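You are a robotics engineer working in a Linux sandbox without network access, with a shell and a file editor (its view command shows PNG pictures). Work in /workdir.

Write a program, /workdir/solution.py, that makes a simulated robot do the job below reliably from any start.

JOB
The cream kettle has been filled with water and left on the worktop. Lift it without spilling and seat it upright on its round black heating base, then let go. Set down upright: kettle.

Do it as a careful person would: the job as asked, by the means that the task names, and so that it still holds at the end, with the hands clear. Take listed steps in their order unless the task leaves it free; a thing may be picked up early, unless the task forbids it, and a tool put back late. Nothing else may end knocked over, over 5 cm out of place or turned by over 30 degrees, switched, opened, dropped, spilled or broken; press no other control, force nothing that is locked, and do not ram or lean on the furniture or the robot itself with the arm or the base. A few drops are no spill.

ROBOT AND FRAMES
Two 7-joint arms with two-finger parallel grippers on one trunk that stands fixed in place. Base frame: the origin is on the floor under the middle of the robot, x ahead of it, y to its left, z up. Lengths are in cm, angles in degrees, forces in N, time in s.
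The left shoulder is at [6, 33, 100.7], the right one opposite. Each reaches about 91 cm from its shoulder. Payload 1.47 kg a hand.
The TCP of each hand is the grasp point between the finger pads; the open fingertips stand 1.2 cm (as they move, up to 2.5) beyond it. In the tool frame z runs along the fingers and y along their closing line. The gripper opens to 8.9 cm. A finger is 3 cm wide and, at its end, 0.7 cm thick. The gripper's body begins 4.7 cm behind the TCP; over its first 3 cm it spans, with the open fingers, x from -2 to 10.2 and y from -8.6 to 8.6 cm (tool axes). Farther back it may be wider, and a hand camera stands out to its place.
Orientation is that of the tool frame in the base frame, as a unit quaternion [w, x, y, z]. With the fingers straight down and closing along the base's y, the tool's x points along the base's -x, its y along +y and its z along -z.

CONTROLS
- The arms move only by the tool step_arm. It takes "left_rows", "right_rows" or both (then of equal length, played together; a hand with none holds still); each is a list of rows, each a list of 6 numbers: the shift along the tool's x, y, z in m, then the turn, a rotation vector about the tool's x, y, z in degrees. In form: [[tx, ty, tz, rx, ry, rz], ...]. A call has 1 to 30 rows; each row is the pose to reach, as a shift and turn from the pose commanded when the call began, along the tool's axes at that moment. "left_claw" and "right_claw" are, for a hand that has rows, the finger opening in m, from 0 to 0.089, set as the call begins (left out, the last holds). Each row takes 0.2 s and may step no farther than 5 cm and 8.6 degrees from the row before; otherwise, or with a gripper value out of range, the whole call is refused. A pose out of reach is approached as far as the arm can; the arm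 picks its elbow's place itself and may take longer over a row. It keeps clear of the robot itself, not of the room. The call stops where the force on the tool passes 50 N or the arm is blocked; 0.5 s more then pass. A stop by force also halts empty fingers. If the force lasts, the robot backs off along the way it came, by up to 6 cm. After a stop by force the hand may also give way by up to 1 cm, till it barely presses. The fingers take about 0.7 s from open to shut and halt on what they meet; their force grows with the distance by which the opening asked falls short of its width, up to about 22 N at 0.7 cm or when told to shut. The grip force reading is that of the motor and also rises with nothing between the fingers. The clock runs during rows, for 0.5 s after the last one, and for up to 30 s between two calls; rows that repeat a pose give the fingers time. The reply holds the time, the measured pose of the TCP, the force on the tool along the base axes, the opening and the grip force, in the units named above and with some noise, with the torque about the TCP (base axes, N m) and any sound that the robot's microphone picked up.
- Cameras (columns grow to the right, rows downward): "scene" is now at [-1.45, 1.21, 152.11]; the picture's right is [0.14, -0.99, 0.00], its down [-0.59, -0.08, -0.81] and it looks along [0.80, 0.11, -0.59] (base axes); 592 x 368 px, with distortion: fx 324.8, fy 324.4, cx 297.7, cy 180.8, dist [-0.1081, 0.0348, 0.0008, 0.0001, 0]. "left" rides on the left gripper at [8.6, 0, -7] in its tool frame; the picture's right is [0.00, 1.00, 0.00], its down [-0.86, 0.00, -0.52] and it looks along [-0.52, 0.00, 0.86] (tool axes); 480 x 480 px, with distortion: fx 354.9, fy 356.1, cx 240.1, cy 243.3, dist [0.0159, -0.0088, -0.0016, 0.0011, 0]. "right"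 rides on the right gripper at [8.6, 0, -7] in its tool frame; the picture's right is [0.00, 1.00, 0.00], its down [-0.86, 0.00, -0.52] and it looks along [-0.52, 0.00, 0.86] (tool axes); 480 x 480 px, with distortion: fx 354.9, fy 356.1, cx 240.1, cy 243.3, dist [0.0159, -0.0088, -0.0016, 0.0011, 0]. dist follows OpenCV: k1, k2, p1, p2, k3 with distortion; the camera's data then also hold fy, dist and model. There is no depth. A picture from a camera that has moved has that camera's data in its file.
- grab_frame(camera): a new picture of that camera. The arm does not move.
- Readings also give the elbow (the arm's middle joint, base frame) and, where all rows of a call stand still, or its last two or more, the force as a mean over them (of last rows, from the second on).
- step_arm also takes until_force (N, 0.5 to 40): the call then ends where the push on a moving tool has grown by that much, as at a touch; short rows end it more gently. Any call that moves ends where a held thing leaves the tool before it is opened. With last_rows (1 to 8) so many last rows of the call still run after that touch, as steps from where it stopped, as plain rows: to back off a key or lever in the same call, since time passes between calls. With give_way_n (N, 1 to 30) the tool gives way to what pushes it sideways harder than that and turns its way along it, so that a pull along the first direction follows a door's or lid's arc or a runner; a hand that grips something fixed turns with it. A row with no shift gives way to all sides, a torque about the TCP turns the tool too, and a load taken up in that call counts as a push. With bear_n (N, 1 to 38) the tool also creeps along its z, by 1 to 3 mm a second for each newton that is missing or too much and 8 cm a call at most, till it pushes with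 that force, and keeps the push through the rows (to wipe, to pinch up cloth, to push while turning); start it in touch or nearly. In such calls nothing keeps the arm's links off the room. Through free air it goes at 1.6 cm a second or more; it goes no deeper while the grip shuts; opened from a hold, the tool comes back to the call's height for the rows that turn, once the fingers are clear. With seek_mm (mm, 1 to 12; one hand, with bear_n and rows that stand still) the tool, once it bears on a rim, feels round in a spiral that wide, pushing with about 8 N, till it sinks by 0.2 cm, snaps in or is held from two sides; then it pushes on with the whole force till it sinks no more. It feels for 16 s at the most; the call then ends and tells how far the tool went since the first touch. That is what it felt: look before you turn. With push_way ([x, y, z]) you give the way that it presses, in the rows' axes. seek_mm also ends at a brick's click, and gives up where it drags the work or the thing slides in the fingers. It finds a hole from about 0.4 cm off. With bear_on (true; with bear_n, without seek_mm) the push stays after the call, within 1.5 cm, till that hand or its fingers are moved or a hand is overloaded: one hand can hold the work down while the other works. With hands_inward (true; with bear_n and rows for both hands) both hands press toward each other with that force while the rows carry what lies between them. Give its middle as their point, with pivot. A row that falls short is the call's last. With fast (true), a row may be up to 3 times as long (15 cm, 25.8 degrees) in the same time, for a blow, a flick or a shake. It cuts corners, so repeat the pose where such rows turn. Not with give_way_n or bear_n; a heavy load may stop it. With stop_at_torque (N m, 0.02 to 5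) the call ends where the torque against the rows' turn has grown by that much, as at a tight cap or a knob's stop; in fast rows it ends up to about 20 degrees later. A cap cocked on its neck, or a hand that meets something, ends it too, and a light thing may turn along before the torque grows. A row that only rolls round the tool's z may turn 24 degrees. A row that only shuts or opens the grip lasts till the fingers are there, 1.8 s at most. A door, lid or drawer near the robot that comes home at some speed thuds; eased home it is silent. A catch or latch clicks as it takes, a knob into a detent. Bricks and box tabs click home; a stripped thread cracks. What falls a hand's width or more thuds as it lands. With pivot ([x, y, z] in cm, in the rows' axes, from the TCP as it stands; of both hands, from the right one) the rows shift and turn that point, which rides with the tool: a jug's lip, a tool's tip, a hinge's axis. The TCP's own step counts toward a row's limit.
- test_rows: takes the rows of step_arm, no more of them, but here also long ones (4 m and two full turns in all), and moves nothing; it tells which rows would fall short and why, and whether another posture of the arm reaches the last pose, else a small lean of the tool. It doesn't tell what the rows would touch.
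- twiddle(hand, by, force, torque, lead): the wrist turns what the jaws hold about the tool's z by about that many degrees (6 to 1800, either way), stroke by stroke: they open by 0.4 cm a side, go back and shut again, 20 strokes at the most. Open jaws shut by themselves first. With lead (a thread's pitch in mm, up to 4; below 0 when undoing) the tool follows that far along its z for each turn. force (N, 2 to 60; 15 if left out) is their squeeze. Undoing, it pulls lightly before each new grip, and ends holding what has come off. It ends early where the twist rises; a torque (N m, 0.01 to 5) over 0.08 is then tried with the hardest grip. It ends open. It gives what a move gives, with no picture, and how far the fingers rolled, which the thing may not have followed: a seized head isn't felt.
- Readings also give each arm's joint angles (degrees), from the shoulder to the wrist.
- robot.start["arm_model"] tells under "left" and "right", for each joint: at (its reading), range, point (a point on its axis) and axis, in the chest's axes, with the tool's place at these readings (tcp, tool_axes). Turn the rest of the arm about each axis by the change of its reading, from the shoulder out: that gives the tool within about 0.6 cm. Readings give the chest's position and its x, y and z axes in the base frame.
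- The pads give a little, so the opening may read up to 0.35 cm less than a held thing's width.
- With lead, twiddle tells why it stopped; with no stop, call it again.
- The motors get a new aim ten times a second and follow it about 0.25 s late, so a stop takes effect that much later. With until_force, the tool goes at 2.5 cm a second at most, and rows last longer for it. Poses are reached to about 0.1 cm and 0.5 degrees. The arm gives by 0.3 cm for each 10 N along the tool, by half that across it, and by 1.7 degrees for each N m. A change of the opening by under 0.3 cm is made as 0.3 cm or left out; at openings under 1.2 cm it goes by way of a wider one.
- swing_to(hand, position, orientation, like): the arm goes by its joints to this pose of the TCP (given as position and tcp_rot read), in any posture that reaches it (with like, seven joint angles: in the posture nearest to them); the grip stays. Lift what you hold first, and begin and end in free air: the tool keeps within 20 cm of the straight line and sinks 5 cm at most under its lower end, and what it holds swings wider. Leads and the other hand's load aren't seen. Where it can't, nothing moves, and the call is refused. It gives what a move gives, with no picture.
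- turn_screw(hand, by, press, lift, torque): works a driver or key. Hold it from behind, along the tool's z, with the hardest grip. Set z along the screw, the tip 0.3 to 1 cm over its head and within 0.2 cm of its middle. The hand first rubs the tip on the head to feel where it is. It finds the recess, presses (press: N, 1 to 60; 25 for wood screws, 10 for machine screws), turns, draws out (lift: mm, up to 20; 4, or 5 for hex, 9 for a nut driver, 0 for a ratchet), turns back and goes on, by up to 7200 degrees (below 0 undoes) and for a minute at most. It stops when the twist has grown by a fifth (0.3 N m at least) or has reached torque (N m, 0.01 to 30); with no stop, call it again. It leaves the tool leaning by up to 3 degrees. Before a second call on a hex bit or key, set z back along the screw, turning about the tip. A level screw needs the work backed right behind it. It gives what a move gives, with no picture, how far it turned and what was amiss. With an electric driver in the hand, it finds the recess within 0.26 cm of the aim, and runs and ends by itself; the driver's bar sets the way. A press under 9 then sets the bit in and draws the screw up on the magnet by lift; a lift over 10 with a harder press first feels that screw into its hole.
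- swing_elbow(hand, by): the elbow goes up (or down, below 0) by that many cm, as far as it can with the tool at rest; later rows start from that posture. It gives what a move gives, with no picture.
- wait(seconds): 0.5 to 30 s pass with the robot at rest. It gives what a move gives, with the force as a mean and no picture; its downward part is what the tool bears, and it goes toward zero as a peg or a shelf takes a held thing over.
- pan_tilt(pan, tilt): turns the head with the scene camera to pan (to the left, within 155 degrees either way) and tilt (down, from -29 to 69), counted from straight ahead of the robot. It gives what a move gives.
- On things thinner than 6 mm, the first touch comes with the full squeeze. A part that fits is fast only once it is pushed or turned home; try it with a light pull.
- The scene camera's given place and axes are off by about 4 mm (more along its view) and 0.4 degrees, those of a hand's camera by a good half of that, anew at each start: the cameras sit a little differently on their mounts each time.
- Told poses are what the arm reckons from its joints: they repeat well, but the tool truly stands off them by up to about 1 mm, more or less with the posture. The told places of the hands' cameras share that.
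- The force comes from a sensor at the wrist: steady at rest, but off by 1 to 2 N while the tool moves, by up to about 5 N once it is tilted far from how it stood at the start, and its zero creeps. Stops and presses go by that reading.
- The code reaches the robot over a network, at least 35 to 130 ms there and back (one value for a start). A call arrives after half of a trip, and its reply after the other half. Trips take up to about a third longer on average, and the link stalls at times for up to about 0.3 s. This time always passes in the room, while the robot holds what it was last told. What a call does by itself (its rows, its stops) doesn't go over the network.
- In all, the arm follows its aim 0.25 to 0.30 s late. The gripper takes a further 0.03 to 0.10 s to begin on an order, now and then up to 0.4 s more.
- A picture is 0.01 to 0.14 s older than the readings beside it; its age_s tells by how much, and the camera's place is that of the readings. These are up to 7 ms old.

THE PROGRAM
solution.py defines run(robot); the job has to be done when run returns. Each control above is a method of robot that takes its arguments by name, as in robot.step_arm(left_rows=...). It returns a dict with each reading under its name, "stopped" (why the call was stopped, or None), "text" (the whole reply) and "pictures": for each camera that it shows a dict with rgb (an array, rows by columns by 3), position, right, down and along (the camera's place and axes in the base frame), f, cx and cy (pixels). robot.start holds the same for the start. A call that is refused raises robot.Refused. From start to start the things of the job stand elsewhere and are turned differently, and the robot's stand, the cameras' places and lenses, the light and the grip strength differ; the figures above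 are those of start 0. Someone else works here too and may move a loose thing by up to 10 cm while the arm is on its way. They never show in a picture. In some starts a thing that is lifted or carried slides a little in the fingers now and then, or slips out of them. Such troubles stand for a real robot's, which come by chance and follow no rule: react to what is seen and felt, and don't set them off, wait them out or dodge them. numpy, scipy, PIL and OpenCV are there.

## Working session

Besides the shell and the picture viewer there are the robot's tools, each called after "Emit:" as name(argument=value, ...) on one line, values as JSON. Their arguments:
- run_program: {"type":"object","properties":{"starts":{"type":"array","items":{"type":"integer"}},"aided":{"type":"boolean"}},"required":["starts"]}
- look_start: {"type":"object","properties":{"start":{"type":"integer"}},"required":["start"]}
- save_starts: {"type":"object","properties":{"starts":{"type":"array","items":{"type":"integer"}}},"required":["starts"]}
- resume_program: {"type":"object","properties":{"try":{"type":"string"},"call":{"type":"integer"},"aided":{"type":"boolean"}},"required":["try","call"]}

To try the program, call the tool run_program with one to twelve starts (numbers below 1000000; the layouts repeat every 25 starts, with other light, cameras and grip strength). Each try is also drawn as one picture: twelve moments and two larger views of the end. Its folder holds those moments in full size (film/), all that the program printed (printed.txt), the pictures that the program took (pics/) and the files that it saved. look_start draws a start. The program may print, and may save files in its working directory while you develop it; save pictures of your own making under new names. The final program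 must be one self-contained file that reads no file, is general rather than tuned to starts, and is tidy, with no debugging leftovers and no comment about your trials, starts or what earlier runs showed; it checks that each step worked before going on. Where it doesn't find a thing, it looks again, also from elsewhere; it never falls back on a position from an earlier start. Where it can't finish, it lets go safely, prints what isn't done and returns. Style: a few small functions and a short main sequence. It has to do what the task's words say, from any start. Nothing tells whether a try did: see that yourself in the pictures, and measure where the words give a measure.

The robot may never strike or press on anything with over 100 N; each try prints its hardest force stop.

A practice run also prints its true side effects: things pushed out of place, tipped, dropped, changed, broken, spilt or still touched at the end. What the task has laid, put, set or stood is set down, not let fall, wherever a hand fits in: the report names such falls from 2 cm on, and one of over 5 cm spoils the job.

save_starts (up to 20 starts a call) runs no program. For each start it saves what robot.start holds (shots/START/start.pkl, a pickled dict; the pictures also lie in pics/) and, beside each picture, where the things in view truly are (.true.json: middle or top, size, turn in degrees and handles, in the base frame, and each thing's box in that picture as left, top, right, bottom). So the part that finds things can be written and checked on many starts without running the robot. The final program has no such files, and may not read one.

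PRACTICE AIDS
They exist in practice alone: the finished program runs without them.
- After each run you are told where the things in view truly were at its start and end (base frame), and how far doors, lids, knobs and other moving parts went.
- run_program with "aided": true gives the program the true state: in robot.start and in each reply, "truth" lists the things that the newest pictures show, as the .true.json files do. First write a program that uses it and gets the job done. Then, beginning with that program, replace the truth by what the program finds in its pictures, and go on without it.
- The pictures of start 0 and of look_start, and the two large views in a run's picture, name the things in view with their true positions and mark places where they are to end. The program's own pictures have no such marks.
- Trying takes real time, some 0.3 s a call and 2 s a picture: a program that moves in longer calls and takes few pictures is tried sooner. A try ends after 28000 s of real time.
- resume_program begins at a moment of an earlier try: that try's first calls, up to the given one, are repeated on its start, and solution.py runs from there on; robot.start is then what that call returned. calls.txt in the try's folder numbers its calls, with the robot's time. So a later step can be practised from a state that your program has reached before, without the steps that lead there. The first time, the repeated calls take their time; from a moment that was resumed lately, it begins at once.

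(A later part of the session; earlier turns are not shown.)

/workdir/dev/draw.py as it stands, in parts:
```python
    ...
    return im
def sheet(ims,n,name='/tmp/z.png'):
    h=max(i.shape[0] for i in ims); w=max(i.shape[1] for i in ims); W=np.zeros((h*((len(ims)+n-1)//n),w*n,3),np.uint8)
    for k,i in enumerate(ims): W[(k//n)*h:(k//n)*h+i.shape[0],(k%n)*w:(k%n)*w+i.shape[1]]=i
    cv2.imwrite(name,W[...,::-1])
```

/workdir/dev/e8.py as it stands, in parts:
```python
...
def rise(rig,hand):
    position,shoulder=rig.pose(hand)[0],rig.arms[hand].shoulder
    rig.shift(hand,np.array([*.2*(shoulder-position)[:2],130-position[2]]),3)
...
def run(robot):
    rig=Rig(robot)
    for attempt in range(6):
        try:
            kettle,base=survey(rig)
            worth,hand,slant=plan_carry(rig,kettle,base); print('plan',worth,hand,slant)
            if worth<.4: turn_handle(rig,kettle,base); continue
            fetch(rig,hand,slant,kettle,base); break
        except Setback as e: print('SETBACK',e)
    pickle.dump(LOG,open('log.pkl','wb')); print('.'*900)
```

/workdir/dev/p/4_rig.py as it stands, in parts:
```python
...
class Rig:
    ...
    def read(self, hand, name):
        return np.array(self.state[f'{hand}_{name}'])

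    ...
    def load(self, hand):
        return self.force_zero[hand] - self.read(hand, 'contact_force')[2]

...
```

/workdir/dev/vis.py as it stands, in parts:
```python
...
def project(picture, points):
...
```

Emit:
run_program(starts=[0,1,2,3,4,5,7,8,9], aided=true)

```text
start 0: the program ran to its end; ended at 139 s after 75 calls; force stops 0; side effects: none; picture: runs/012_start0/film.png
truly, at the start (base frame, cm): kettle middle [62.5, 33.0, 100.8], turned -117.0 degrees; kettle base middle [98.8, 0.8, 92.1], turned -85.0 degrees
truly, at the end (base frame, cm): kettle middle [88.2, 5.7, 101.5], turned 145.0 degrees; kettle base middle [100.1, -3.7, 92.1], turned -54.0 degrees
truly, parts that move: kettle lid turns from 0 (shut) to 82 (open) degrees: -0 at the start, -0 to -0 on the way, -0 at the end; kettle switch turns from 0 (shut) to 14 (open) degrees: -0 at the start, -0 to -0 on the way, 0 at the end
  -33.   66.  158.   41. -135.] 
ease t=87.8 left p=[ 87.25   6.76 107.88] z=[ 0.839 -0.527  0.137] F=[-5.3, 3.2, -2.1] T=[0.61, 0.57, -0.48] gap=1.27 q=[  35.   52.  -33.   66.  159.   41. -136.] 
open t=90.6 left p=[ 87.1    7.15 108.36] z=[ 0.834 -0.53   0.155] F=[-2.8, 3.7, -2.1] T=[0.11, 0.02, -0.21] gap=5.96 q=[  34.   51.  -33.   67.  159.   42. -136.] 
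back t=93.5 left p=[ 78.98  11.99 105.24] z=[ 0.849 -0.516  0.117] F=[-0.2, 1.5, 0.4] T=[0.07, 0.03, -0.19] gap=5.96 q=[  40.   34.  -34.   99.  158.   54. -145.] 
SETBACK base moved
watch t=100.5 left p=[ 40.01  58.05 127.98] z=[ 0.628 -0.767 -0.136] F=[-0.2, 1.4, 0.0] T=[-0.01, 0.0, -0.12] gap=5.96 q=[ 31. -16. -90.  96.  64. 107. -99.] 
watch t=102.2 right p=[ 40.01 -37.96 128.04] z=[ 0.624  0.768 -0.141] F=[0.0, -2.7, -0.1] T=[0.07, 0.01, 0.27] gap=8.88 q=[-32. -36. -15. 130.  73.  94. -95.] 
   survey {'kettle': [90.5, 4.1, 91.7, 145.0, 0.0, 0.0], 'base': [100.1, -3.7, 91.0, 0.0, 0.0, 0.0], 'btilt': 180}
plan -23.667549930021078 left -7
SETBACK no arm can turn the handle
   survey {'kettle': [90.5, 4.1, 91.7, 145.0, 0.0, 0.0], 'base': [100.1, -3.7, 91.0, 0.0, 0.0, 0.0], 'btilt': 180}
plan -23.515820450711903 left -20
SETBACK no arm can turn the handle
   survey {'kettle': [90.5, 4.1, 91.7, 145.0, 0.0, 0.0], 'base': [100.1, -3.7, 91.0, 0.0, 0.0, 0.0], 'btilt': 180}
plan -23.305149112791508 left -20
SETBACK no arm can turn the handle
   survey {'kettle': [90.5, 4.1, 91.7, 145.0, 0.0, 0.0], 'base': [100.1, -3.7, 91.0, 0.0, 0.0, 0.0], 'btilt': 180}
plan -23.667549930021078 left -7
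SETBACK no arm can turn the handle
....................................................................................................................................................................................................................................................................................................................................................................................................................................................................................................................................................................................................................................................................................................................................................................................................................................................................................................................................

start 1: the program ran to its end; ended at 51 s after 46 calls; force stops 0; side effects: none; picture: runs/012_start1/film.png
truly, at the start (base frame, cm): kettle middle [63.3, 28.6, 100.8], turned -67.0 degrees; kettle base middle [96.8, -6.2, 92.7], turned 141.0 degrees; kettle lid middle [62.3, 31.2, 110.9], turned to -0.0 degrees (shut 0.0, open 82.0); kettle switch middle [55.4, 22.6, 93.2], turned to -0.0 degrees (shut 0.0, open 14.0)
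truly, at the end (base frame, cm): kettle middle [60.5, 28.0, 100.8], turned -81.0 degrees; kettle base middle [96.3, -6.3, 92.7], turned 145.0 degrees; kettle lid middle [60.1, 30.7, 110.9], turned to -0.0 degrees (shut 0.0, open 82.0)
truly, parts that move: kettle lid turns from 0 (shut) to 82 (open) degrees: -0 at the start, -0 to -0 on the way, -0 at the end; kettle switch turns from 0 (shut) to 14 (open) degrees: -0 at the start, -0 to -0 on the way, 0 at the end
e': [96.3, -6.3, 91.6, 0.0, 0.0, 0.0], 'btilt': 4}
shut t=29.8 left p=[ 66.1   22.47 109.46] z=[ 0.493 -0.021 -0.87 ] F=[1.0, 3.0, 0.0] T=[-0.17, 0.22, -0.27] gap=2.89 q=[ 34.   4. -24. 103.  -3.  44. -57.] 
turned t=32.7 left p=[ 61.03  21.1  109.58] z=[ 0.511 -0.017 -0.859] F=[1.4, -1.1, 2.9] T=[-0.39, -0.18, 0.06] gap=2.72 q=[ 36.  -6. -21. 114. -13.  42. -74.] 
watch t=41.2 left p=[ 39.97  57.97 128.05] z=[ 0.62  -0.772 -0.139] F=[-0.9, -0.4, -0.9] T=[-0.1, -0.09, 0.13] gap=6.01 q=[ -12.    5.  -62.   95.   79.  125. -104.] 
   survey {'kettle': [60.1, 30.7, 91.0, -81.0, 0.0, 0.0], 'base': [96.3, -6.3, 91.6, 0.0, 0.0, 0.0], 'btilt': 4}
plan 0.9613823987664125 right 12
SETBACK swing_to was refused: it found no way there; nothing moved
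   survey {'kettle': [60.1, 30.7, 91.0, -81.0, 0.0, 0.0], 'base': [96.3, -6.3, 91.6, 0.0, 0.0, 0.0], 'btilt': 4}
plan 0.961070571726797 right 12
SETBACK swing_to was refused: it found no way there; nothing moved
   survey {'kettle': [60.1, 30.7, 91.0, -81.0, 0.0, 0.0], 'base': [96.3, -6.3, 91.6, 0.0, 0.0, 0.0], 'btilt': 4}
plan 0.9610043357634138 right 20
SETBACK swing_to was refused: it found no way there; nothing moved
   survey {'kettle': [60.1, 30.7, 91.0, -81.0, 0.0, 0.0], 'base': [96.3, -6.3, 91.6, 0.0, 0.0, 0.0], 'btilt': 4}
plan 0.9617958588262405 right 20
SETBACK swing_to was refused: it found no way there; nothing moved
   survey {'kettle': [60.1, 30.7, 91.0, -81.0, 0.0, 0.0], 'base': [96.3, -6.3, 91.6, 0.0, 0.0, 0.0], 'btilt': 4}
plan 0.9611082738843317 right 12
SETBACK swing_to was refused: it found no way there; nothing moved
....................................................................................................................................................................................................................................................................................................................................................................................................................................................................................................................................................................................................................................................................................................................................................................................................................................................................................................................................

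start 2: the program ran to its end; ended at 95 s after 59 calls; force stops 0; side effects: none; picture: runs/012_start2/film.png
truly, at the start (base frame, cm): kettle middle [65.6, 31.7, 100.8], turned 78.0 degrees; kettle base middle [98.2, -0.4, 92.1], turned 162.0 degrees; kettle lid middle [65.0, 28.9, 110.9], turned to -0.0 degrees (shut 0.0, open 82.0)
truly, at the end (base frame, cm): kettle middle [96.2, 0.2, 102.8], turned 149.0 degrees; kettle base middle [100.0, -2.1, 92.1], turned 171.0 degrees; kettle lid middle [98.0, -1.2, 113.0], turned to -0.0 degrees (shut 0.0, open 82.0)
truly, parts that move: kettle lid turns from 0 (shut) to 82 (open) degrees: -0 at the start, -0 to -0 on the way, -0 at the end; kettle switch turns from 0 (shut) to 14 (open) degrees: -0 at the start, -0 to -0 on the way, 0 at the end
1.3], 'base': [100.0, -1.9, 91.0, 0.0, 0.0, 0.0], 'btilt': 0}
over t=80.8 left p=[ 91.18   3.6  108.51] z=[ 0.846 -0.522  0.111] F=[0.8, 4.0, -9.0] T=[0.56, 0.65, -0.34] gap=1.27 q=[  26.   74.  -33.   23.  150.   20. -117.] 
strain [52.3534378]
down t=84.0 left p=[ 90.99   3.37 107.91] z=[ 0.841 -0.521  0.146] F=[0.9, 3.6, -6.4] T=[0.37, 0.41, -0.45] gap=1.27 q=[  24.   69.  -20.   30.  151.   24. -132.] stop=stopped in row 13 (left hand): the force on the tool changed by as much as was asked; the co
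ease t=84.8 left p=[ 90.99   3.36 107.92] z=[ 0.841 -0.521  0.144] F=[2.1, 2.7, -2.3] T=[0.21, 0.17, -0.45] gap=1.27 q=[  24.   69.  -20.   30.  150.   24. -132.] 
ease t=85.7 left p=[ 90.95   3.35 107.87] z=[ 0.839 -0.524  0.146] F=[2.3, 3.1, 3.0] T=[0.2, 0.16, -0.48] gap=1.27 q=[  24.   69.  -20.   30.  151.   24. -132.] 
   down {'kettle': [98.7, -1.2, 93.3, 149.0, -0.3, -1.2], 'base': [100.0, -2.1, 91.1, 0.0, 0.0, 0.0], 'btilt': 0}
open t=89.3 left p=[ 90.96   3.47 106.86] z=[ 0.837 -0.521  0.17 ] F=[1.0, 2.5, 0.8] T=[0.14, 0.03, -0.47] gap=6.04 q=[  24.   68.  -18.   34.  154.   27. -137.] 
back t=91.8 left p=[ 82.7   8.8 105. ] z=[ 0.835 -0.524  0.168] F=[1.0, 2.7, 0.9] T=[0.16, 0.05, -0.48] gap=6.04 q=[  26.   40.  -16.   86.  158.   50. -152.] 
risen t=94.6 left p=[ 67.31  13.5  130.05] z=[ 0.835 -0.524  0.168] F=[1.1, 2.7, 0.8] T=[0.16, 0.03, -0.5] gap=6.04 q=[  31.   -3.  -15.  104.  140.   26. -142.] 
   final {'kettle': [99.2, -1.3, 93.1, 149.0, -0.2, -3.4], 'base': [100.0, -2.1, 91.0, 0.0, 0.0, 0.0], 'btilt': 0}
offset [ -0.83   0.82   2.15 149.    -0.22  -3.35]
....................................................................................................................................................................................................................................................................................................................................................................................................................................................................................................................................................................................................................................................................................................................................................................................................................................................................................................................................

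start 3: the program ran to its end; ended at 101 s after 59 calls; force stops 0; side effects: none; picture: runs/012_start3/film.png
truly, at the start (base frame, cm): kettle middle [58.5, 23.5, 100.8], turned 38.0 degrees; kettle base middle [98.1, 4.6, 92.1], turned -108.0 degrees; kettle lid middle [56.2, 21.9, 110.9], turned to -0.0 degrees (shut 0.0, open 82.0)
truly, at the end (base frame, cm): kettle middle [95.9, 5.4, 102.4], turned 152.0 degrees; kettle base middle [98.3, 4.3, 92.1], turned -107.0 degrees; kettle lid middle [98.3, 4.0, 112.5], turned to -0.0 degrees (shut 0.0, open 82.0)
truly, parts that move: kettle lid turns from 0 (shut) to 82 (open) degrees: -0 at the start, -0 to -0 on the way, -0 at the end; kettle switch turns from 0 (shut) to 14 (open) degrees: -0 at the start, -0 to -0 on the way, 0 at the end
 [98.1, 4.6, 91.0, 0.0, 0.0, 0.0], 'btilt': 0}
over t=86.7 left p=[ 90.96   8.   107.72] z=[ 0.871 -0.481  0.098] F=[1.1, 0.1, -11.6] T=[0.63, 1.05, -0.1] gap=1.25 q=[  28.   61.  -30.   47.  154.   29. -130.] 
strain [50.4686512]
down t=90.5 left p=[ 90.83   8.   107.29] z=[ 0.867 -0.481  0.13 ] F=[1.1, 1.5, -5.0] T=[0.31, 0.52, -0.02] gap=1.25 q=[  28.   61.  -29.   49.  158.   32. -134.] stop=stopped in row 16 (left hand): the force on the tool changed by as much as was asked; the co
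ease t=91.4 left p=[ 90.82   7.99 107.29] z=[ 0.867 -0.481  0.13 ] F=[-2.2, 2.6, -2.4] T=[0.37, 0.7, 0.0] gap=1.25 q=[  28.   61.  -29.   49.  158.   32. -134.] 
ease t=92.3 left p=[ 90.82   7.99 107.28] z=[ 0.868 -0.479  0.129] F=[-2.0, 2.9, -1.7] T=[0.37, 0.73, -0.05] gap=1.25 q=[  28.   61.  -29.   49.  158.   32. -134.] 
   down {'kettle': [98.4, 4.1, 92.6, 151.0, 0.0, 0.0], 'base': [98.4, 4.3, 91.0, 0.0, 0.0, 0.0], 'btilt': 0}
open t=94.7 left p=[ 90.76   7.97 107.56] z=[ 0.866 -0.482  0.133] F=[-2.7, 2.2, -1.5] T=[0.11, 0.14, -0.14] gap=6.03 q=[  28.   60.  -29.   49.  158.   32. -134.] 
back t=97.6 left p=[ 82.26  12.87 105.  ] z=[ 0.868 -0.484  0.113] F=[1.1, 0.1, 1.3] T=[0.11, 0.15, -0.1] gap=6.03 q=[  34.   38.  -30.   91.  159.   49. -145.] 
risen t=100.5 left p=[ 67.    16.73 129.99] z=[ 0.868 -0.484  0.113] F=[1.1, 0.1, 1.2] T=[0.09, 0.14, -0.09] gap=6.03 q=[  43.   -6.  -28.  104.  136.   20. -139.] 
   final {'kettle': [98.3, 4.0, 92.6, 152.0, 0.0, 0.0], 'base': [98.3, 4.3, 91.0, 0.0, 0.0, 0.0], 'btilt': 0}
offset [ 4.00e-02 -2.60e-01  1.60e+00  1.52e+02  0.00e+00  0.00e+00]
....................................................................................................................................................................................................................................................................................................................................................................................................................................................................................................................................................................................................................................................................................................................................................................................................................................................................................................................................

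start 4: the program ran to its end; ended at 90 s after 59 calls; force stops 0; side effects: none; picture: runs/012_start4/film.png
truly, at the start (base frame, cm): kettle middle [63.0, 14.3, 100.8], turned -160.0 degrees; kettle base middle [87.7, -16.7, 92.1], turned -84.0 degrees; kettle lid middle [65.7, 15.2, 110.9], turned to -0.0 degrees (shut 0.0, open 82.0); kettle switch middle [57.5, 22.6, 93.2], turned to -0.0 degrees (shut 0.0, open 14.0)
truly, at the end (base frame, cm): kettle middle [85.2, -17.5, 102.4], turned -157.0 degrees; kettle base middle [87.7, -16.7, 92.1], turned -84.0 degrees; kettle lid middle [87.8, -16.5, 112.5], turned to -0.0 degrees (shut 0.0, open 82.0); kettle switch middle [79.3, -9.5, 94.8], turned to 0.0 degrees (shut 0.0, open 14.0); folded tea towel middle [93.0, 28.0, 91.8], turned -84.0 degrees
truly, parts that move: kettle lid turns from 0 (shut) to 82 (open) degrees: -0 at the start, -0 to -0 on the way, -0 at the end; kettle switch turns from 0 (shut) to 14 (open) degrees: -0 at the start, -0 to -0 on the way, 0 at the end
1.0, 0.0, 0.0, 0.0], 'btilt': 0}
over t=77.1 right p=[ 80.45 -19.89 108.81] z=[0.913 0.394 0.106] F=[-4.0, -2.2, -13.4] T=[-0.45, 1.02, 0.06] gap=1.41 q=[  18.   26.  -13.   97.  155.   44. -153.] 
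strain [40.18407614]
down t=80.0 right p=[ 80.28 -20.05 107.8 ] z=[0.91  0.396 0.125] F=[-6.8, -2.8, -8.0] T=[-0.3, 0.82, 0.09] gap=1.41 q=[  17.   26.  -13.   99.  156.   47. -155.] stop=stopped in row 11 (right hand): the force on the tool changed by as much as was asked; the co
ease t=80.8 right p=[ 80.23 -20.05 107.75] z=[0.909 0.396 0.129] F=[-10.9, -4.7, -4.2] T=[-0.31, 0.9, 0.13] gap=1.41 q=[  17.   26.  -13.   99.  156.   47. -155.] 
ease t=81.6 right p=[ 80.24 -20.1  107.72] z=[0.91  0.395 0.13 ] F=[-13.1, -5.5, -2.2] T=[-0.28, 0.93, 0.19] gap=1.41 q=[  17.   27.  -13.   99.  156.   47. -155.] 
   down {'kettle': [88.0, -16.6, 92.7, -156.0, -0.4, 0.9], 'base': [87.7, -16.7, 91.1, 0.0, 0.0, 0.0], 'btilt': 0}
open t=84.7 right p=[ 80.   -20.25 107.91] z=[0.907 0.395 0.146] F=[-7.4, -3.4, -2.8] T=[-0.08, 0.12, 0.04] gap=5.97 q=[  17.   26.  -13.  100.  157.   49. -155.] 
back t=87.4 right p=[ 71.34 -23.86 105.27] z=[0.912 0.394 0.116] F=[-4.2, -2.0, 0.4] T=[-0.05, 0.14, 0.02] gap=5.97 q=[  16.   13.  -15.  123.  154.   56. -159.] 
risen t=90.0 right p=[ 58.25 -25.69 130.07] z=[0.912 0.394 0.116] F=[-4.0, -1.9, 0.3] T=[-0.04, 0.11, 0.02] gap=5.97 q=[  22.  -26.  -12.  122.  132.   18. -138.] 
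   final {'kettle': [87.8, -16.5, 92.6, -157.0, 0.0, 0.0], 'base': [87.7, -16.7, 91.0, 0.0, 0.0, 0.0], 'btilt': 0}
offset [ 9.00e-02  2.50e-01  1.60e+00 -1.57e+02  0.00e+00  0.00e+00]
....................................................................................................................................................................................................................................................................................................................................................................................................................................................................................................................................................................................................................................................................................................................................................................................................................................................................................................................................

start 5: the program ran to its end; ended at 90 s after 59 calls; force stops 0; side effects: none; picture: runs/012_start5/film.png
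truly, at the start (base frame, cm): kettle middle [60.5, 10.1, 100.8], turned -38.0 degrees; kettle base middle [98.2, -5.4, 92.1], turned 2.0 degrees; kettle lid middle [58.3, 11.8, 110.9], turned to -0.0 degrees (shut 0.0, open 82.0); kettle switch middle [56.5, 1.0, 93.2], turned to -0.0 degrees (shut 0.0, open 14.0)
truly, at the end (base frame, cm): kettle middle [96.3, -6.5, 102.4], turned -151.0 degrees; kettle base middle [98.5, -5.1, 92.1], turned 2.0 degrees; folded tea towel middle [88.0, 23.0, 91.8], turned -84.0 degrees; washing-up liquid middle [99.0, 38.0, 102.2], turned -75.0 degrees; kettle switch middle [89.5, 0.8, 94.8], turned to 0.0 degrees (shut 0.0, open 14.0); kettle lid middle [98.8, -5.1, 112.5], turned to -0.0 degrees (shut 0.0, open 82.0); kettle base cord middle [100.6, 9.2, 95.5]; kettle base plug middle [107.8, 5.0, 107.0], turned -90.0 degrees
truly, parts that move: kettle lid turns from 0 (shut) to 82 (open) degrees: -0 at the start, -0 to -0 on the way, -0 at the end; kettle switch turns from 0 (shut) to 14 (open) degrees: -0 at the start, -0 to -0 on the way, 0 at the end
[98.2, -5.4, 91.0, 0.0, 0.0, 0.0], 'btilt': 0}
over t=76.7 right p=[ 91.16  -9.26 108.12] z=[0.874 0.475 0.105] F=[0.7, -0.6, -11.6] T=[-0.44, 0.76, 0.1] gap=1.36 q=[  28.   60.  -30.   48.  154.   30. -129.] 
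strain [50.27388055]
down t=80.0 right p=[ 91.09  -9.17 107.45] z=[0.868 0.475 0.143] F=[0.1, -0.6, -7.8] T=[0.01, 0.45, 0.11] gap=1.36 q=[  27.   60.  -30.   50.  159.   33. -134.] stop=stopped in row 13 (right hand): the force on the tool changed by as much as was asked; the com
ease t=81.2 right p=[ 91.1   -9.22 107.42] z=[0.869 0.473 0.144] F=[-1.4, -2.5, -3.5] T=[0.13, 0.22, 0.07] gap=1.36 q=[  27.   60.  -30.   50.  159.   33. -134.] 
ease t=82.1 right p=[ 91.06  -9.22 107.38] z=[0.87  0.471 0.144] F=[-0.1, -3.3, -0.3] T=[0.11, 0.27, 0.08] gap=1.36 q=[  27.   60.  -30.   50.  159.   33. -134.] 
   down {'kettle': [98.8, -5.1, 92.6, -151.0, 0.0, 0.0], 'base': [98.5, -5.1, 91.0, 0.0, 0.0, 0.0], 'btilt': 0}
open t=84.5 right p=[ 91.    -9.11 107.7 ] z=[0.868 0.473 0.15 ] F=[-2.5, -0.5, 1.1] T=[-0.11, 0.15, 0.04] gap=6.04 q=[  28.   60.  -30.   50.  159.   34. -134.] 
back t=87.2 right p=[ 82.45 -13.95 105.12] z=[0.87  0.479 0.115] F=[0.4, -0.5, 0.7] T=[-0.08, 0.07, 0.1] gap=6.04 q=[  34.   38.  -30.   91.  158.   50. -145.] 
risen t=89.9 right p=[ 67.09 -17.73 130.08] z=[0.87  0.479 0.113] F=[0.3, -0.3, 0.8] T=[-0.08, 0.08, 0.07] gap=6.04 q=[  43.   -6.  -28.  104.  134.   21. -138.] 
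   final {'kettle': [98.8, -5.1, 92.6, -151.0, 0.0, 0.0], 'base': [98.5, -5.1, 91.0, 0.0, 0.0, 0.0], 'btilt': 0}
offset [ 2.70e-01 -2.00e-02  1.60e+00 -1.51e+02  0.00e+00  0.00e+00]
....................................................................................................................................................................................................................................................................................................................................................................................................................................................................................................................................................................................................................................................................................................................................................................................................................................................................................................................................

start 7: the program ran to its end; ended at 56 s after 42 calls; force stops 0; side effects: none; picture: runs/012_start7/film.png
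truly, at the start (base frame, cm): kettle middle [65.0, -13.9, 100.8], turned -101.0 degrees; kettle base middle [93.2, -21.5, 92.1], turned 0.0 degrees; kettle switch middle [55.1, -14.4, 93.2], turned to -0.0 degrees (shut 0.0, open 14.0); kettle lid middle [65.6, -11.1, 110.9], turned to -0.0 degrees (shut 0.0, open 82.0)
truly, at the end (base frame, cm): kettle middle [90.8, -22.6, 102.4], turned -153.0 degrees; kettle base middle [93.2, -21.5, 92.1], turned 0.0 degrees; folded tea towel middle [93.0, 23.0, 91.8], turned -84.0 degrees; kettle lid middle [93.3, -21.4, 112.5], turned to -0.0 degrees (shut 0.0, open 82.0); kettle switch middle [84.3, -15.0, 94.8], turned to 0.0 degrees (shut 0.0, open 14.0); kettle base cord middle [101.2, -1.3, 95.6]; kettle base plug middle [112.8, 5.0, 107.0], turned -90.0 degrees
truly, parts that move: kettle switch turns from 0 (shut) to 14 (open) degrees: -0 at the start, -0 to -0 on the way, 0 at the end; kettle lid turns from 0 (shut) to 82 (open) degrees: -0 at the start, -0 to -0 on the way, -0 at the end
.5, 91.0, 0.0, 0.0, 0.0], 'btilt': 0}
over t=41.4 right p=[ 86.09 -25.28 109.22] z=[0.879 0.466 0.101] F=[-1.1, -1.6, -15.9] T=[-0.36, 0.6, 0.12] gap=1.28 q=[   2.   36.   -3.   81.  137.   43. -141.] 
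strain [44.90660357]
down t=45.1 right p=[ 85.96 -25.49 107.58] z=[0.877 0.464 0.123] F=[-6.0, -3.1, -9.4] T=[-0.11, 0.33, 0.08] gap=1.28 q=[   2.   37.   -3.   82.  139.   46. -143.] stop=stopped in row 16 (right hand): the force on the tool changed by as much as was asked; the c
ease t=46.0 right p=[ 85.97 -25.53 107.56] z=[0.879 0.46  0.124] F=[-7.1, -4.9, -6.5] T=[0.03, 0.36, 0.33] gap=1.25 q=[   2.   37.   -3.   82.  140.   46. -144.] 
ease t=46.9 right p=[ 85.93 -25.58 107.49] z=[0.879 0.46  0.125] F=[-7.1, -5.2, -5.6] T=[0.07, 0.38, 0.23] gap=1.25 q=[   2.   37.   -3.   82.  140.   46. -144.] 
   down {'kettle': [93.6, -21.4, 92.6, -151.0, 0.0, 0.0], 'base': [93.2, -21.5, 91.0, 0.0, 0.0, 0.0], 'btilt': 0}
open t=50.2 right p=[ 85.8  -25.62 107.74] z=[0.88  0.456 0.129] F=[-3.0, -2.7, 0.6] T=[0.04, -0.11, 0.13] gap=6.05 q=[   2.   37.   -3.   83.  140.   46. -145.] 
back t=53.2 right p=[ 77.28 -29.87 105.2 ] z=[0.878 0.466 0.109] F=[-1.5, -1.6, -2.1] T=[0.11, -0.26, 0.1] gap=6.05 q=[  -3.   24.   -4.  108.  139.   58. -149.] 
risen t=55.9 right p=[ 63.07 -30.39 129.98] z=[0.878 0.466 0.108] F=[-1.7, -1.2, -2.6] T=[0.16, -0.31, 0.04] gap=6.05 q=[  -2.  -16.   -4.  118.  116.   37. -119.] 
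   final {'kettle': [93.3, -21.4, 92.6, -153.0, 0.0, 0.0], 'base': [93.2, -21.5, 91.0, 0.0, 0.0, 0.0], 'btilt': 0}
offset [ 1.00e-01  1.40e-01  1.60e+00 -1.53e+02  0.00e+00  0.00e+00]
....................................................................................................................................................................................................................................................................................................................................................................................................................................................................................................................................................................................................................................................................................................................................................................................................................................................................................................................................

start 8: the program ran to its end; ended at 51 s after 43 calls; force stops 0; side effects: none; picture: runs/012_start8/film.png
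truly, at the start (base frame, cm): kettle middle [60.2, 15.1, 100.8], turned -86.0 degrees; kettle base middle [80.7, -7.8, 92.1], turned -94.0 degrees; kettle lid middle [60.1, 17.9, 110.9], turned to -0.0 degrees (shut 0.0, open 82.0); kettle switch middle [50.7, 12.1, 93.2], turned to -0.0 degrees (shut 0.0, open 14.0)
truly, at the end (base frame, cm): kettle middle [78.6, -9.4, 102.4], turned -142.0 degrees; kettle base middle [80.8, -7.8, 92.1], turned -94.0 degrees; kettle lid middle [80.8, -7.7, 112.5], turned to -0.0 degrees (shut 0.0, open 82.0); kettle switch middle [70.7, -3.3, 94.8], turned to 0.0 degrees (shut 0.0, open 14.0); folded tea towel middle [88.0, 28.0, 91.8], turned -84.0 degrees
truly, parts that move: kettle lid turns from 0 (shut) to 82 (open) degrees: -0 at the start, -0 to -0 on the way, -0 at the end; kettle switch turns from 0 (shut) to 14 (open) degrees: -0 at the start, -0 to -0 on the way, 0 at the end
   3.   19.    6.  107.  140.   49. -150.] 
strain [37.04049928]
down t=40.4 right p=[ 74.28 -13.17 107.54] z=[0.773 0.623 0.122] F=[-3.3, -1.9, -8.2] T=[-0.4, 0.66, 0.04] gap=1.29 q=[   3.   20.    6.  108.  141.   52. -152.] stop=stopped in row 12 (right hand): the force on the tool changed by as much as was asked; the co
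ease t=41.2 right p=[ 74.25 -13.23 107.48] z=[0.773 0.623 0.123] F=[-6.2, -3.8, -5.2] T=[-0.37, 0.75, 0.08] gap=1.29 q=[   3.   21.    6.  108.  141.   53. -152.] 
ease t=41.9 right p=[ 74.24 -13.27 107.41] z=[0.773 0.621 0.129] F=[-7.4, -4.9, -3.5] T=[-0.31, 0.71, 0.08] gap=1.29 q=[   3.   21.    6.  108.  141.   53. -152.] 
ease t=42.7 right p=[ 74.26 -13.35 107.37] z=[0.772 0.622 0.131] F=[-7.9, -5.9, -1.8] T=[-0.26, 0.66, 0.11] gap=1.29 q=[   3.   21.    6.  108.  141.   53. -152.] 
   down {'kettle': [81.0, -7.8, 92.6, -141.0, 0.0, 0.0], 'base': [80.7, -7.8, 91.1, 0.0, 0.0, 0.0], 'btilt': 0}
open t=46.3 right p=[ 74.15 -13.42 106.77] z=[0.775 0.622 0.115] F=[0.2, 0.3, 0.3] T=[-0.03, 0.0, -0.05] gap=6.05 q=[   3.   21.    6.  109.  141.   53. -153.] 
back t=48.1 right p=[ 66.53 -19.16 105.04] z=[0.776 0.62  0.114] F=[0.2, 0.4, 0.0] T=[-0.01, -0.03, -0.06] gap=6.05 q=[  -2.    9.    3.  128.  137.   63. -153.] 
risen t=50.6 right p=[ 54.56 -22.   130.02] z=[0.775 0.622 0.112] F=[0.1, 0.2, -0.1] T=[0.0, -0.04, -0.06] gap=6.05 q=[  -2.  -30.    2.  131.  113.   42. -114.] 
   final {'kettle': [80.8, -7.7, 92.6, -142.0, 0.0, 0.0], 'base': [80.8, -7.8, 91.0, 0.0, 0.0, 0.0], 'btilt': 0}
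offset [ 0.00e+00  1.10e-01  1.60e+00 -1.42e+02  0.00e+00  0.00e+00]
....................................................................................................................................................................................................................................................................................................................................................................................................................................................................................................................................................................................................................................................................................................................................................................................................................................................................................................................................

start 9: the program ran to its end; ended at 94 s after 60 calls; force stops 0; side effects: none; picture: runs/012_start9/film.png
truly, at the start (base frame, cm): kettle middle [61.8, 37.7, 100.8], turned -143.0 degrees; kettle base middle [98.2, 4.6, 92.1], turned -139.0 degrees; kettle switch middle [54.1, 44.0, 93.2], turned to -0.0 degrees (shut 0.0, open 14.0)
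truly, at the end (base frame, cm): kettle middle [96.2, 5.5, 102.4], turned 151.0 degrees; kettle base middle [98.6, 4.4, 92.1], turned -139.0 degrees; kettle lid middle [98.6, 4.1, 112.5], turned to -0.0 degrees (shut 0.0, open 82.0)
truly, parts that move: kettle switch turns from 0 (shut) to 14 (open) degrees: -0 at the start, -0 to -0 on the way, 0 at the end; kettle lid turns from 0 (shut) to 82 (open) degrees: -0 at the start, -0 to -0 on the way, -0 at the end
4.6, 91.0, 0.0, 0.0, 0.0], 'btilt': 0}
over t=81.1 left p=[ 91.1    8.3  107.93] z=[ 0.871 -0.482  0.101] F=[-1.9, 1.8, -12.1] T=[0.22, 0.45, -0.03] gap=1.28 q=[  28.   61.  -30.   46.  154.   29. -129.] 
strain [50.51311914]
down t=84.0 left p=[ 90.98   8.17 107.46] z=[ 0.868 -0.479  0.131] F=[-0.6, 1.8, -9.4] T=[0.08, 0.37, -0.11] gap=1.28 q=[  28.   61.  -29.   48.  158.   32. -133.] stop=stopped in row 12 (left hand): the force on the tool changed by as much as was asked; the c
ease t=84.8 left p=[ 90.97   8.22 107.42] z=[ 0.865 -0.484  0.134] F=[-0.1, 2.8, -3.8] T=[-0.03, 0.34, 0.04] gap=1.28 q=[  28.   61.  -29.   48.  158.   32. -133.] 
ease t=85.6 left p=[ 90.96   8.21 107.41] z=[ 0.865 -0.484  0.134] F=[0.8, 3.3, 0.4] T=[0.02, 0.39, 0.0] gap=1.28 q=[  28.   61.  -29.   48.  158.   32. -133.] 
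   down {'kettle': [98.6, 4.1, 92.6, 151.0, 0.0, 0.0], 'base': [98.6, 4.4, 91.0, 0.0, 0.0, 0.0], 'btilt': 0}
open t=88.8 left p=[ 90.92   8.28 106.83] z=[ 0.864 -0.49   0.115] F=[0.0, 0.9, -0.2] T=[0.0, -0.02, -0.11] gap=5.96 q=[  28.   61.  -29.   49.  156.   32. -132.] 
back t=91.2 left p=[ 82.37  13.09 105.14] z=[ 0.866 -0.487  0.114] F=[0.3, 1.0, -0.1] T=[-0.01, -0.01, -0.15] gap=5.96 q=[  34.   38.  -30.   90.  158.   50. -145.] 
risen t=93.8 left p=[ 67.14  16.97 130.03] z=[ 0.865 -0.489  0.111] F=[-0.1, 0.6, -0.7] T=[-0.05, -0.07, -0.07] gap=5.96 q=[  42.   -6.  -28.  104.  134.   21. -137.] 
   final {'kettle': [98.6, 4.1, 92.6, 151.0, 0.0, 0.0], 'base': [98.6, 4.4, 91.0, 0.0, 0.0, 0.0], 'btilt': 0}
offset [ 2.00e-02 -2.80e-01  1.60e+00  1.51e+02  0.00e+00  0.00e+00]
....................................................................................................................................................................................................................................................................................................................................................................................................................................................................................................................................................................................................................................................................................................................................................................................................................................................................................................................................
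```

```bash
cd /workdir; sed -i "s/; print('.'\*900)//" dev/e8.py; python3 - <<'E'
import pickle,numpy as np,cv2,glob,json
exec(open('dev/vis.py').read())
rows=[]
for d in ['012_start0','012_start1','012_start2','012_start3','012_start5','012_start9','012_start4','012_start7']:
    L=pickle.load(open(f'runs/{d}/log.pkl','rb')); e=[e for e in L if e['tag']=='survey'][0]; row=[]
    for p in e['pics']:
        c=project(p,e['truth']['base'][:3]+[0,3,5]); w=22*p['f']/np.linalg.norm(e['truth']['base'][:3]-p['position']); S=130/w
        im=(255*(p['rgb']/255.)**.6).astype(np.uint8)
        row.append(cv2.warpAffine(im,np.array([[S,0,130-c[0]*S],[0,S,130-c[1]*S]]),(260,260),flags=cv2.INTER_CUBIC))
    r=np.hstack(row); cv2.putText(r,d,(5,15),0,.5,(255,255,255)); rows.append(r)
cv2.imwrite('/tmp/z.png',np.hstack([np.vstack(rows[:4]),np.vstack(rows[4:])])[...,::-1])
for s in range(20):
    t=json.load(open(f'shots/{s}/pics/000_scene.true.json')); t=t.get('things',t) if isinstance(t,dict) else t
    print(s,[(x['name'][-6:],x['centre'],x.get('size') if 'cord' in x['name'] else '') for x in t if 'towel' in x['name'] or 'cord' in x['name'] or 'plug' in x['name']])
E
sed -e 's/  */ /g' runs/012_start0/printed.txt | cut -c1-200 | head -32
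```

```text
0 []
1 []
2 []
3 []
4 []
5 []
6 []
7 []
8 []
9 []
10 []
11 []
12 []
13 []
14 []
15 []
16 []
17 []
18 []
19 []
watch t=8.0 left p=[ 40.01 58.03 128.01] z=[ 0.625 -0.768 -0.139] F=[-0.7, 1.4, 0.3] T=[0.01, 0.01, -0.06] gap=8.88 q=[ -42. 2. -31. 95. 77. 122. -103.] 
watch t=10.6 right p=[ 40. -38.07 127.98] z=[ 0.623 0.77 -0.138] F=[0.0, -2.7, 0.3] T=[0.03, 0.03, 0.26] gap=8.88 q=[-49. -34. -5. 129. 78. 102. -97.] 
 survey {'kettle': [63.8, 35.5, 91.0, -117.0, 0.0, 0.0], 'base': [98.8, 0.8, 91.0, 0.0, 0.0, 0.0], 'btilt': 180}
plan 0.14237895500792752 right 12
turn left -105
entry t=26.9 left p=[ 51.82 26.47 127.29] z=[ 0.499 0.017 -0.866] F=[0.8, 0.5, 0.8] T=[-0.07, 0.17, -0.03] gap=8.88 q=[-45. -26. 38. 96. 18. 75. 60.] 
 turn entry {'kettle': [63.8, 35.5, 91.0, -117.0, 0.0, 0.0], 'base': [98.8, 0.8, 91.0, 0.0, 0.0, 0.0], 'btilt': 180}
 turn sight {'kettle': [63.8, 35.5, 91.0, -117.0, 0.0, 0.0], 'base': [98.8, 0.8, 91.0, 0.0, 0.0, 0.0], 'btilt': 180}
shut t=34.8 left p=[ 59.41 26.76 109.38] z=[ 0.499 0.021 -0.866] F=[1.4, 1.4, 0.5] T=[0.2, 0.16, -0.28] gap=2.76 q=[-50. -17. 52. 118. 15. 43. 63.] 
turned t=44.6 left p=[ 56.52 42.11 109.37] z=[ 0.496 0.026 -0.868] F=[1.5, -1.0, 0.3] T=[-0.24, -0.05, 0.08] gap=2.56 q=[-22. -15. 10. 123. 10. 43. -64.] 
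watch t=52.4 left p=[ 40. 58. 127.98] z=[ 0.621 -0.771 -0.142] F=[-0.4, 1.4, 0.1] T=[-0.01, 0.0, -0.1] gap=6.03 q=[ -12. 5. -63. 95. 79. 124. -104.] 
 survey {'kettle': [63.2, 35.0, 91.0, 132.0, 0.0, 0.0], 'base': [98.8, 0.8, 91.0, 0.0, 0.0, 0.0], 'btilt': 180}
plan 0.664751174093108 left -12
entry t=55.6 left p=[ 49.19 50.63 127.63] z=[ 0.662 -0.743 0.101] F=[-0.5, 1.6, -0.1] T=[0.02, 0.0, -0.09] gap=6.03 q=[ 10. -10. -60. 112. 85. 97. -106.] 
 entry {'kettle': [63.2, 35.0, 91.0, 132.0, 0.0, 0.0], 'base': [98.8, 0.8, 91.0, 0.0, 0.0, 0.0], 'btilt': 180}
 sight {'kettle': [63.2, 35.0, 91.0, 132.0, 0.0, 0.0], 'base': [98.8, 0.8, 91.0, 0.0, 0.0, 0.0], 'btilt': 180}
 prehook {'kettle': [63.2, 35.0, 91.0, 132.0, 0.0, 0.0], 'base': [98.8, 0.8, 91.0, 0.0, 0.0, 0.0], 'btilt': 180}
in t=64.1 left p=[ 57.26 41.65 105.57] z=[ 0.663 -0.742 0.095] F=[-0.5, 1.4, 0.2] T=[0.05, 0.02, -0.09] gap=6.03 q=[ 13. 15. -54. 128. 103. 102. -136.] 
shut t=65.9 left p=[ 57.31 41.56 105.61] z=[ 0.664 -0.741 0.096] F=[1.5, 0.1, 0.7] T=[0.08, 0.02, -0.16] gap=1.27 q=[ 13. 15. -54. 128. 103. 102. -136.] 
lifted t=67.8 left p=[ 57.23 41.81 109.38] z=[ 0.666 -0.74 0.099] F=[-0.3, 1.4, -13.7] T=[0.81, 0.72, -0.14] gap=1.25 q=[ 14. 9. -55. 127. 101. 97. -132.] 
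 lifted {'kettle': [62.8, 35.6, 94.5, 132.0, 1.3, 0.8], 'base': [98.8, 0.8, 91.0, 0.0, 0.0, 0.0], 'btilt': 180}
carry t=70.4 left p=[ 63.12 34.74 109.74] z=[ 0.709 -0.697 0.107] F=[-0.5, 1.4, -13.9] T=[0.73, 0.72, -0.1] gap=1.25 q=[ 22. 8. -48. 127. 112. 83. -133.] 
carry t=72.8 left p=[ 69.16 27.83 109.71] z=[ 0.747 -0.656 0.106] F=[-0.1, 1.7, -13.2] T=[0.77, 0.83, -0.18] gap=1.25 q=[ 30. 13. -44. 120. 125. 73. -134.] 
carry t=74.6 left p=[ 75.28 20.87 109.57] z=[ 0.787 -0.608 0.103] F=[-0.2, 1.6, -13.1] T=[0.68, 0.84, -0.11] gap=1.25 q=[ 34. 22. -38. 109. 138. 62. -135.] 
carry t=77.2 left p=[ 81.16 13.7 109.85] z=[ 0.822 -0.561 0.098] F=[-0.6, 2.0, -13.4] T=[0.7, 0.99, -0.24] gap=1.25 q=[ 37. 34. -36. 92. 148. 51. -134.] 
carry t=78.8 left p=[ 87.19 6.7 109.33] z=[ 0.845 -0.527 0.093] F=[-5.0, 1.7, -14.7] T=[0.8, 1.51, -0.62] gap=1.27 q=[ 35. 50. -33. 64. 154. 36. -130.] 
strain [46.9243593]
observer t=81.3 right p=[ 71.97 -25.93 118.02] z=[ 0.7 0.709 -0.087] F=[0.3, -2.8, 0.5] T=[-0.01, 0.07, 0.31] gap=8.88 q=[ -32. 10. 27. 103. 98. 50. -114.] 
 near {'kettle': [93.8, 1.8, 94.3, 146.0, 0.7, 2.1], 'base': [100.1, -3.7, 91.1, 0.0, 0.0, 0.0], 'btilt': 180}
down t=85.4 left p=[ 87.27 6.68 107.98] z=[ 0.838 -0.529 0.133] F=[-3.1, 1.7, -7.4] T=[0.66, 0.69, -0.6] gap=1.27 q=[ 35. 52. -33. 66. 158. 40. -135.] stop=stopped in row 16 (left hand): the force on 
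ease t=86.2 left p=[ 87.32 6.66 108. ] z=[ 0.839 -0.529 0.131] F=[-6.8, 2.8, -5.1] T=[0.71, 0.53, -0.49] gap=1.27 q=[ 35. 52. -33. 66. 158. 40. -135.] 
ease t=87.0 left p=[ 87.28 6.72 107.95] z=[ 0.839 -0.527 0.138] F=[-5.4, 2.8, -3.0] T=[0.61, 0.57, -0.49] gap=1.27 q=[ 35. 52. -33. 66. 158. 41. -135.] 
```

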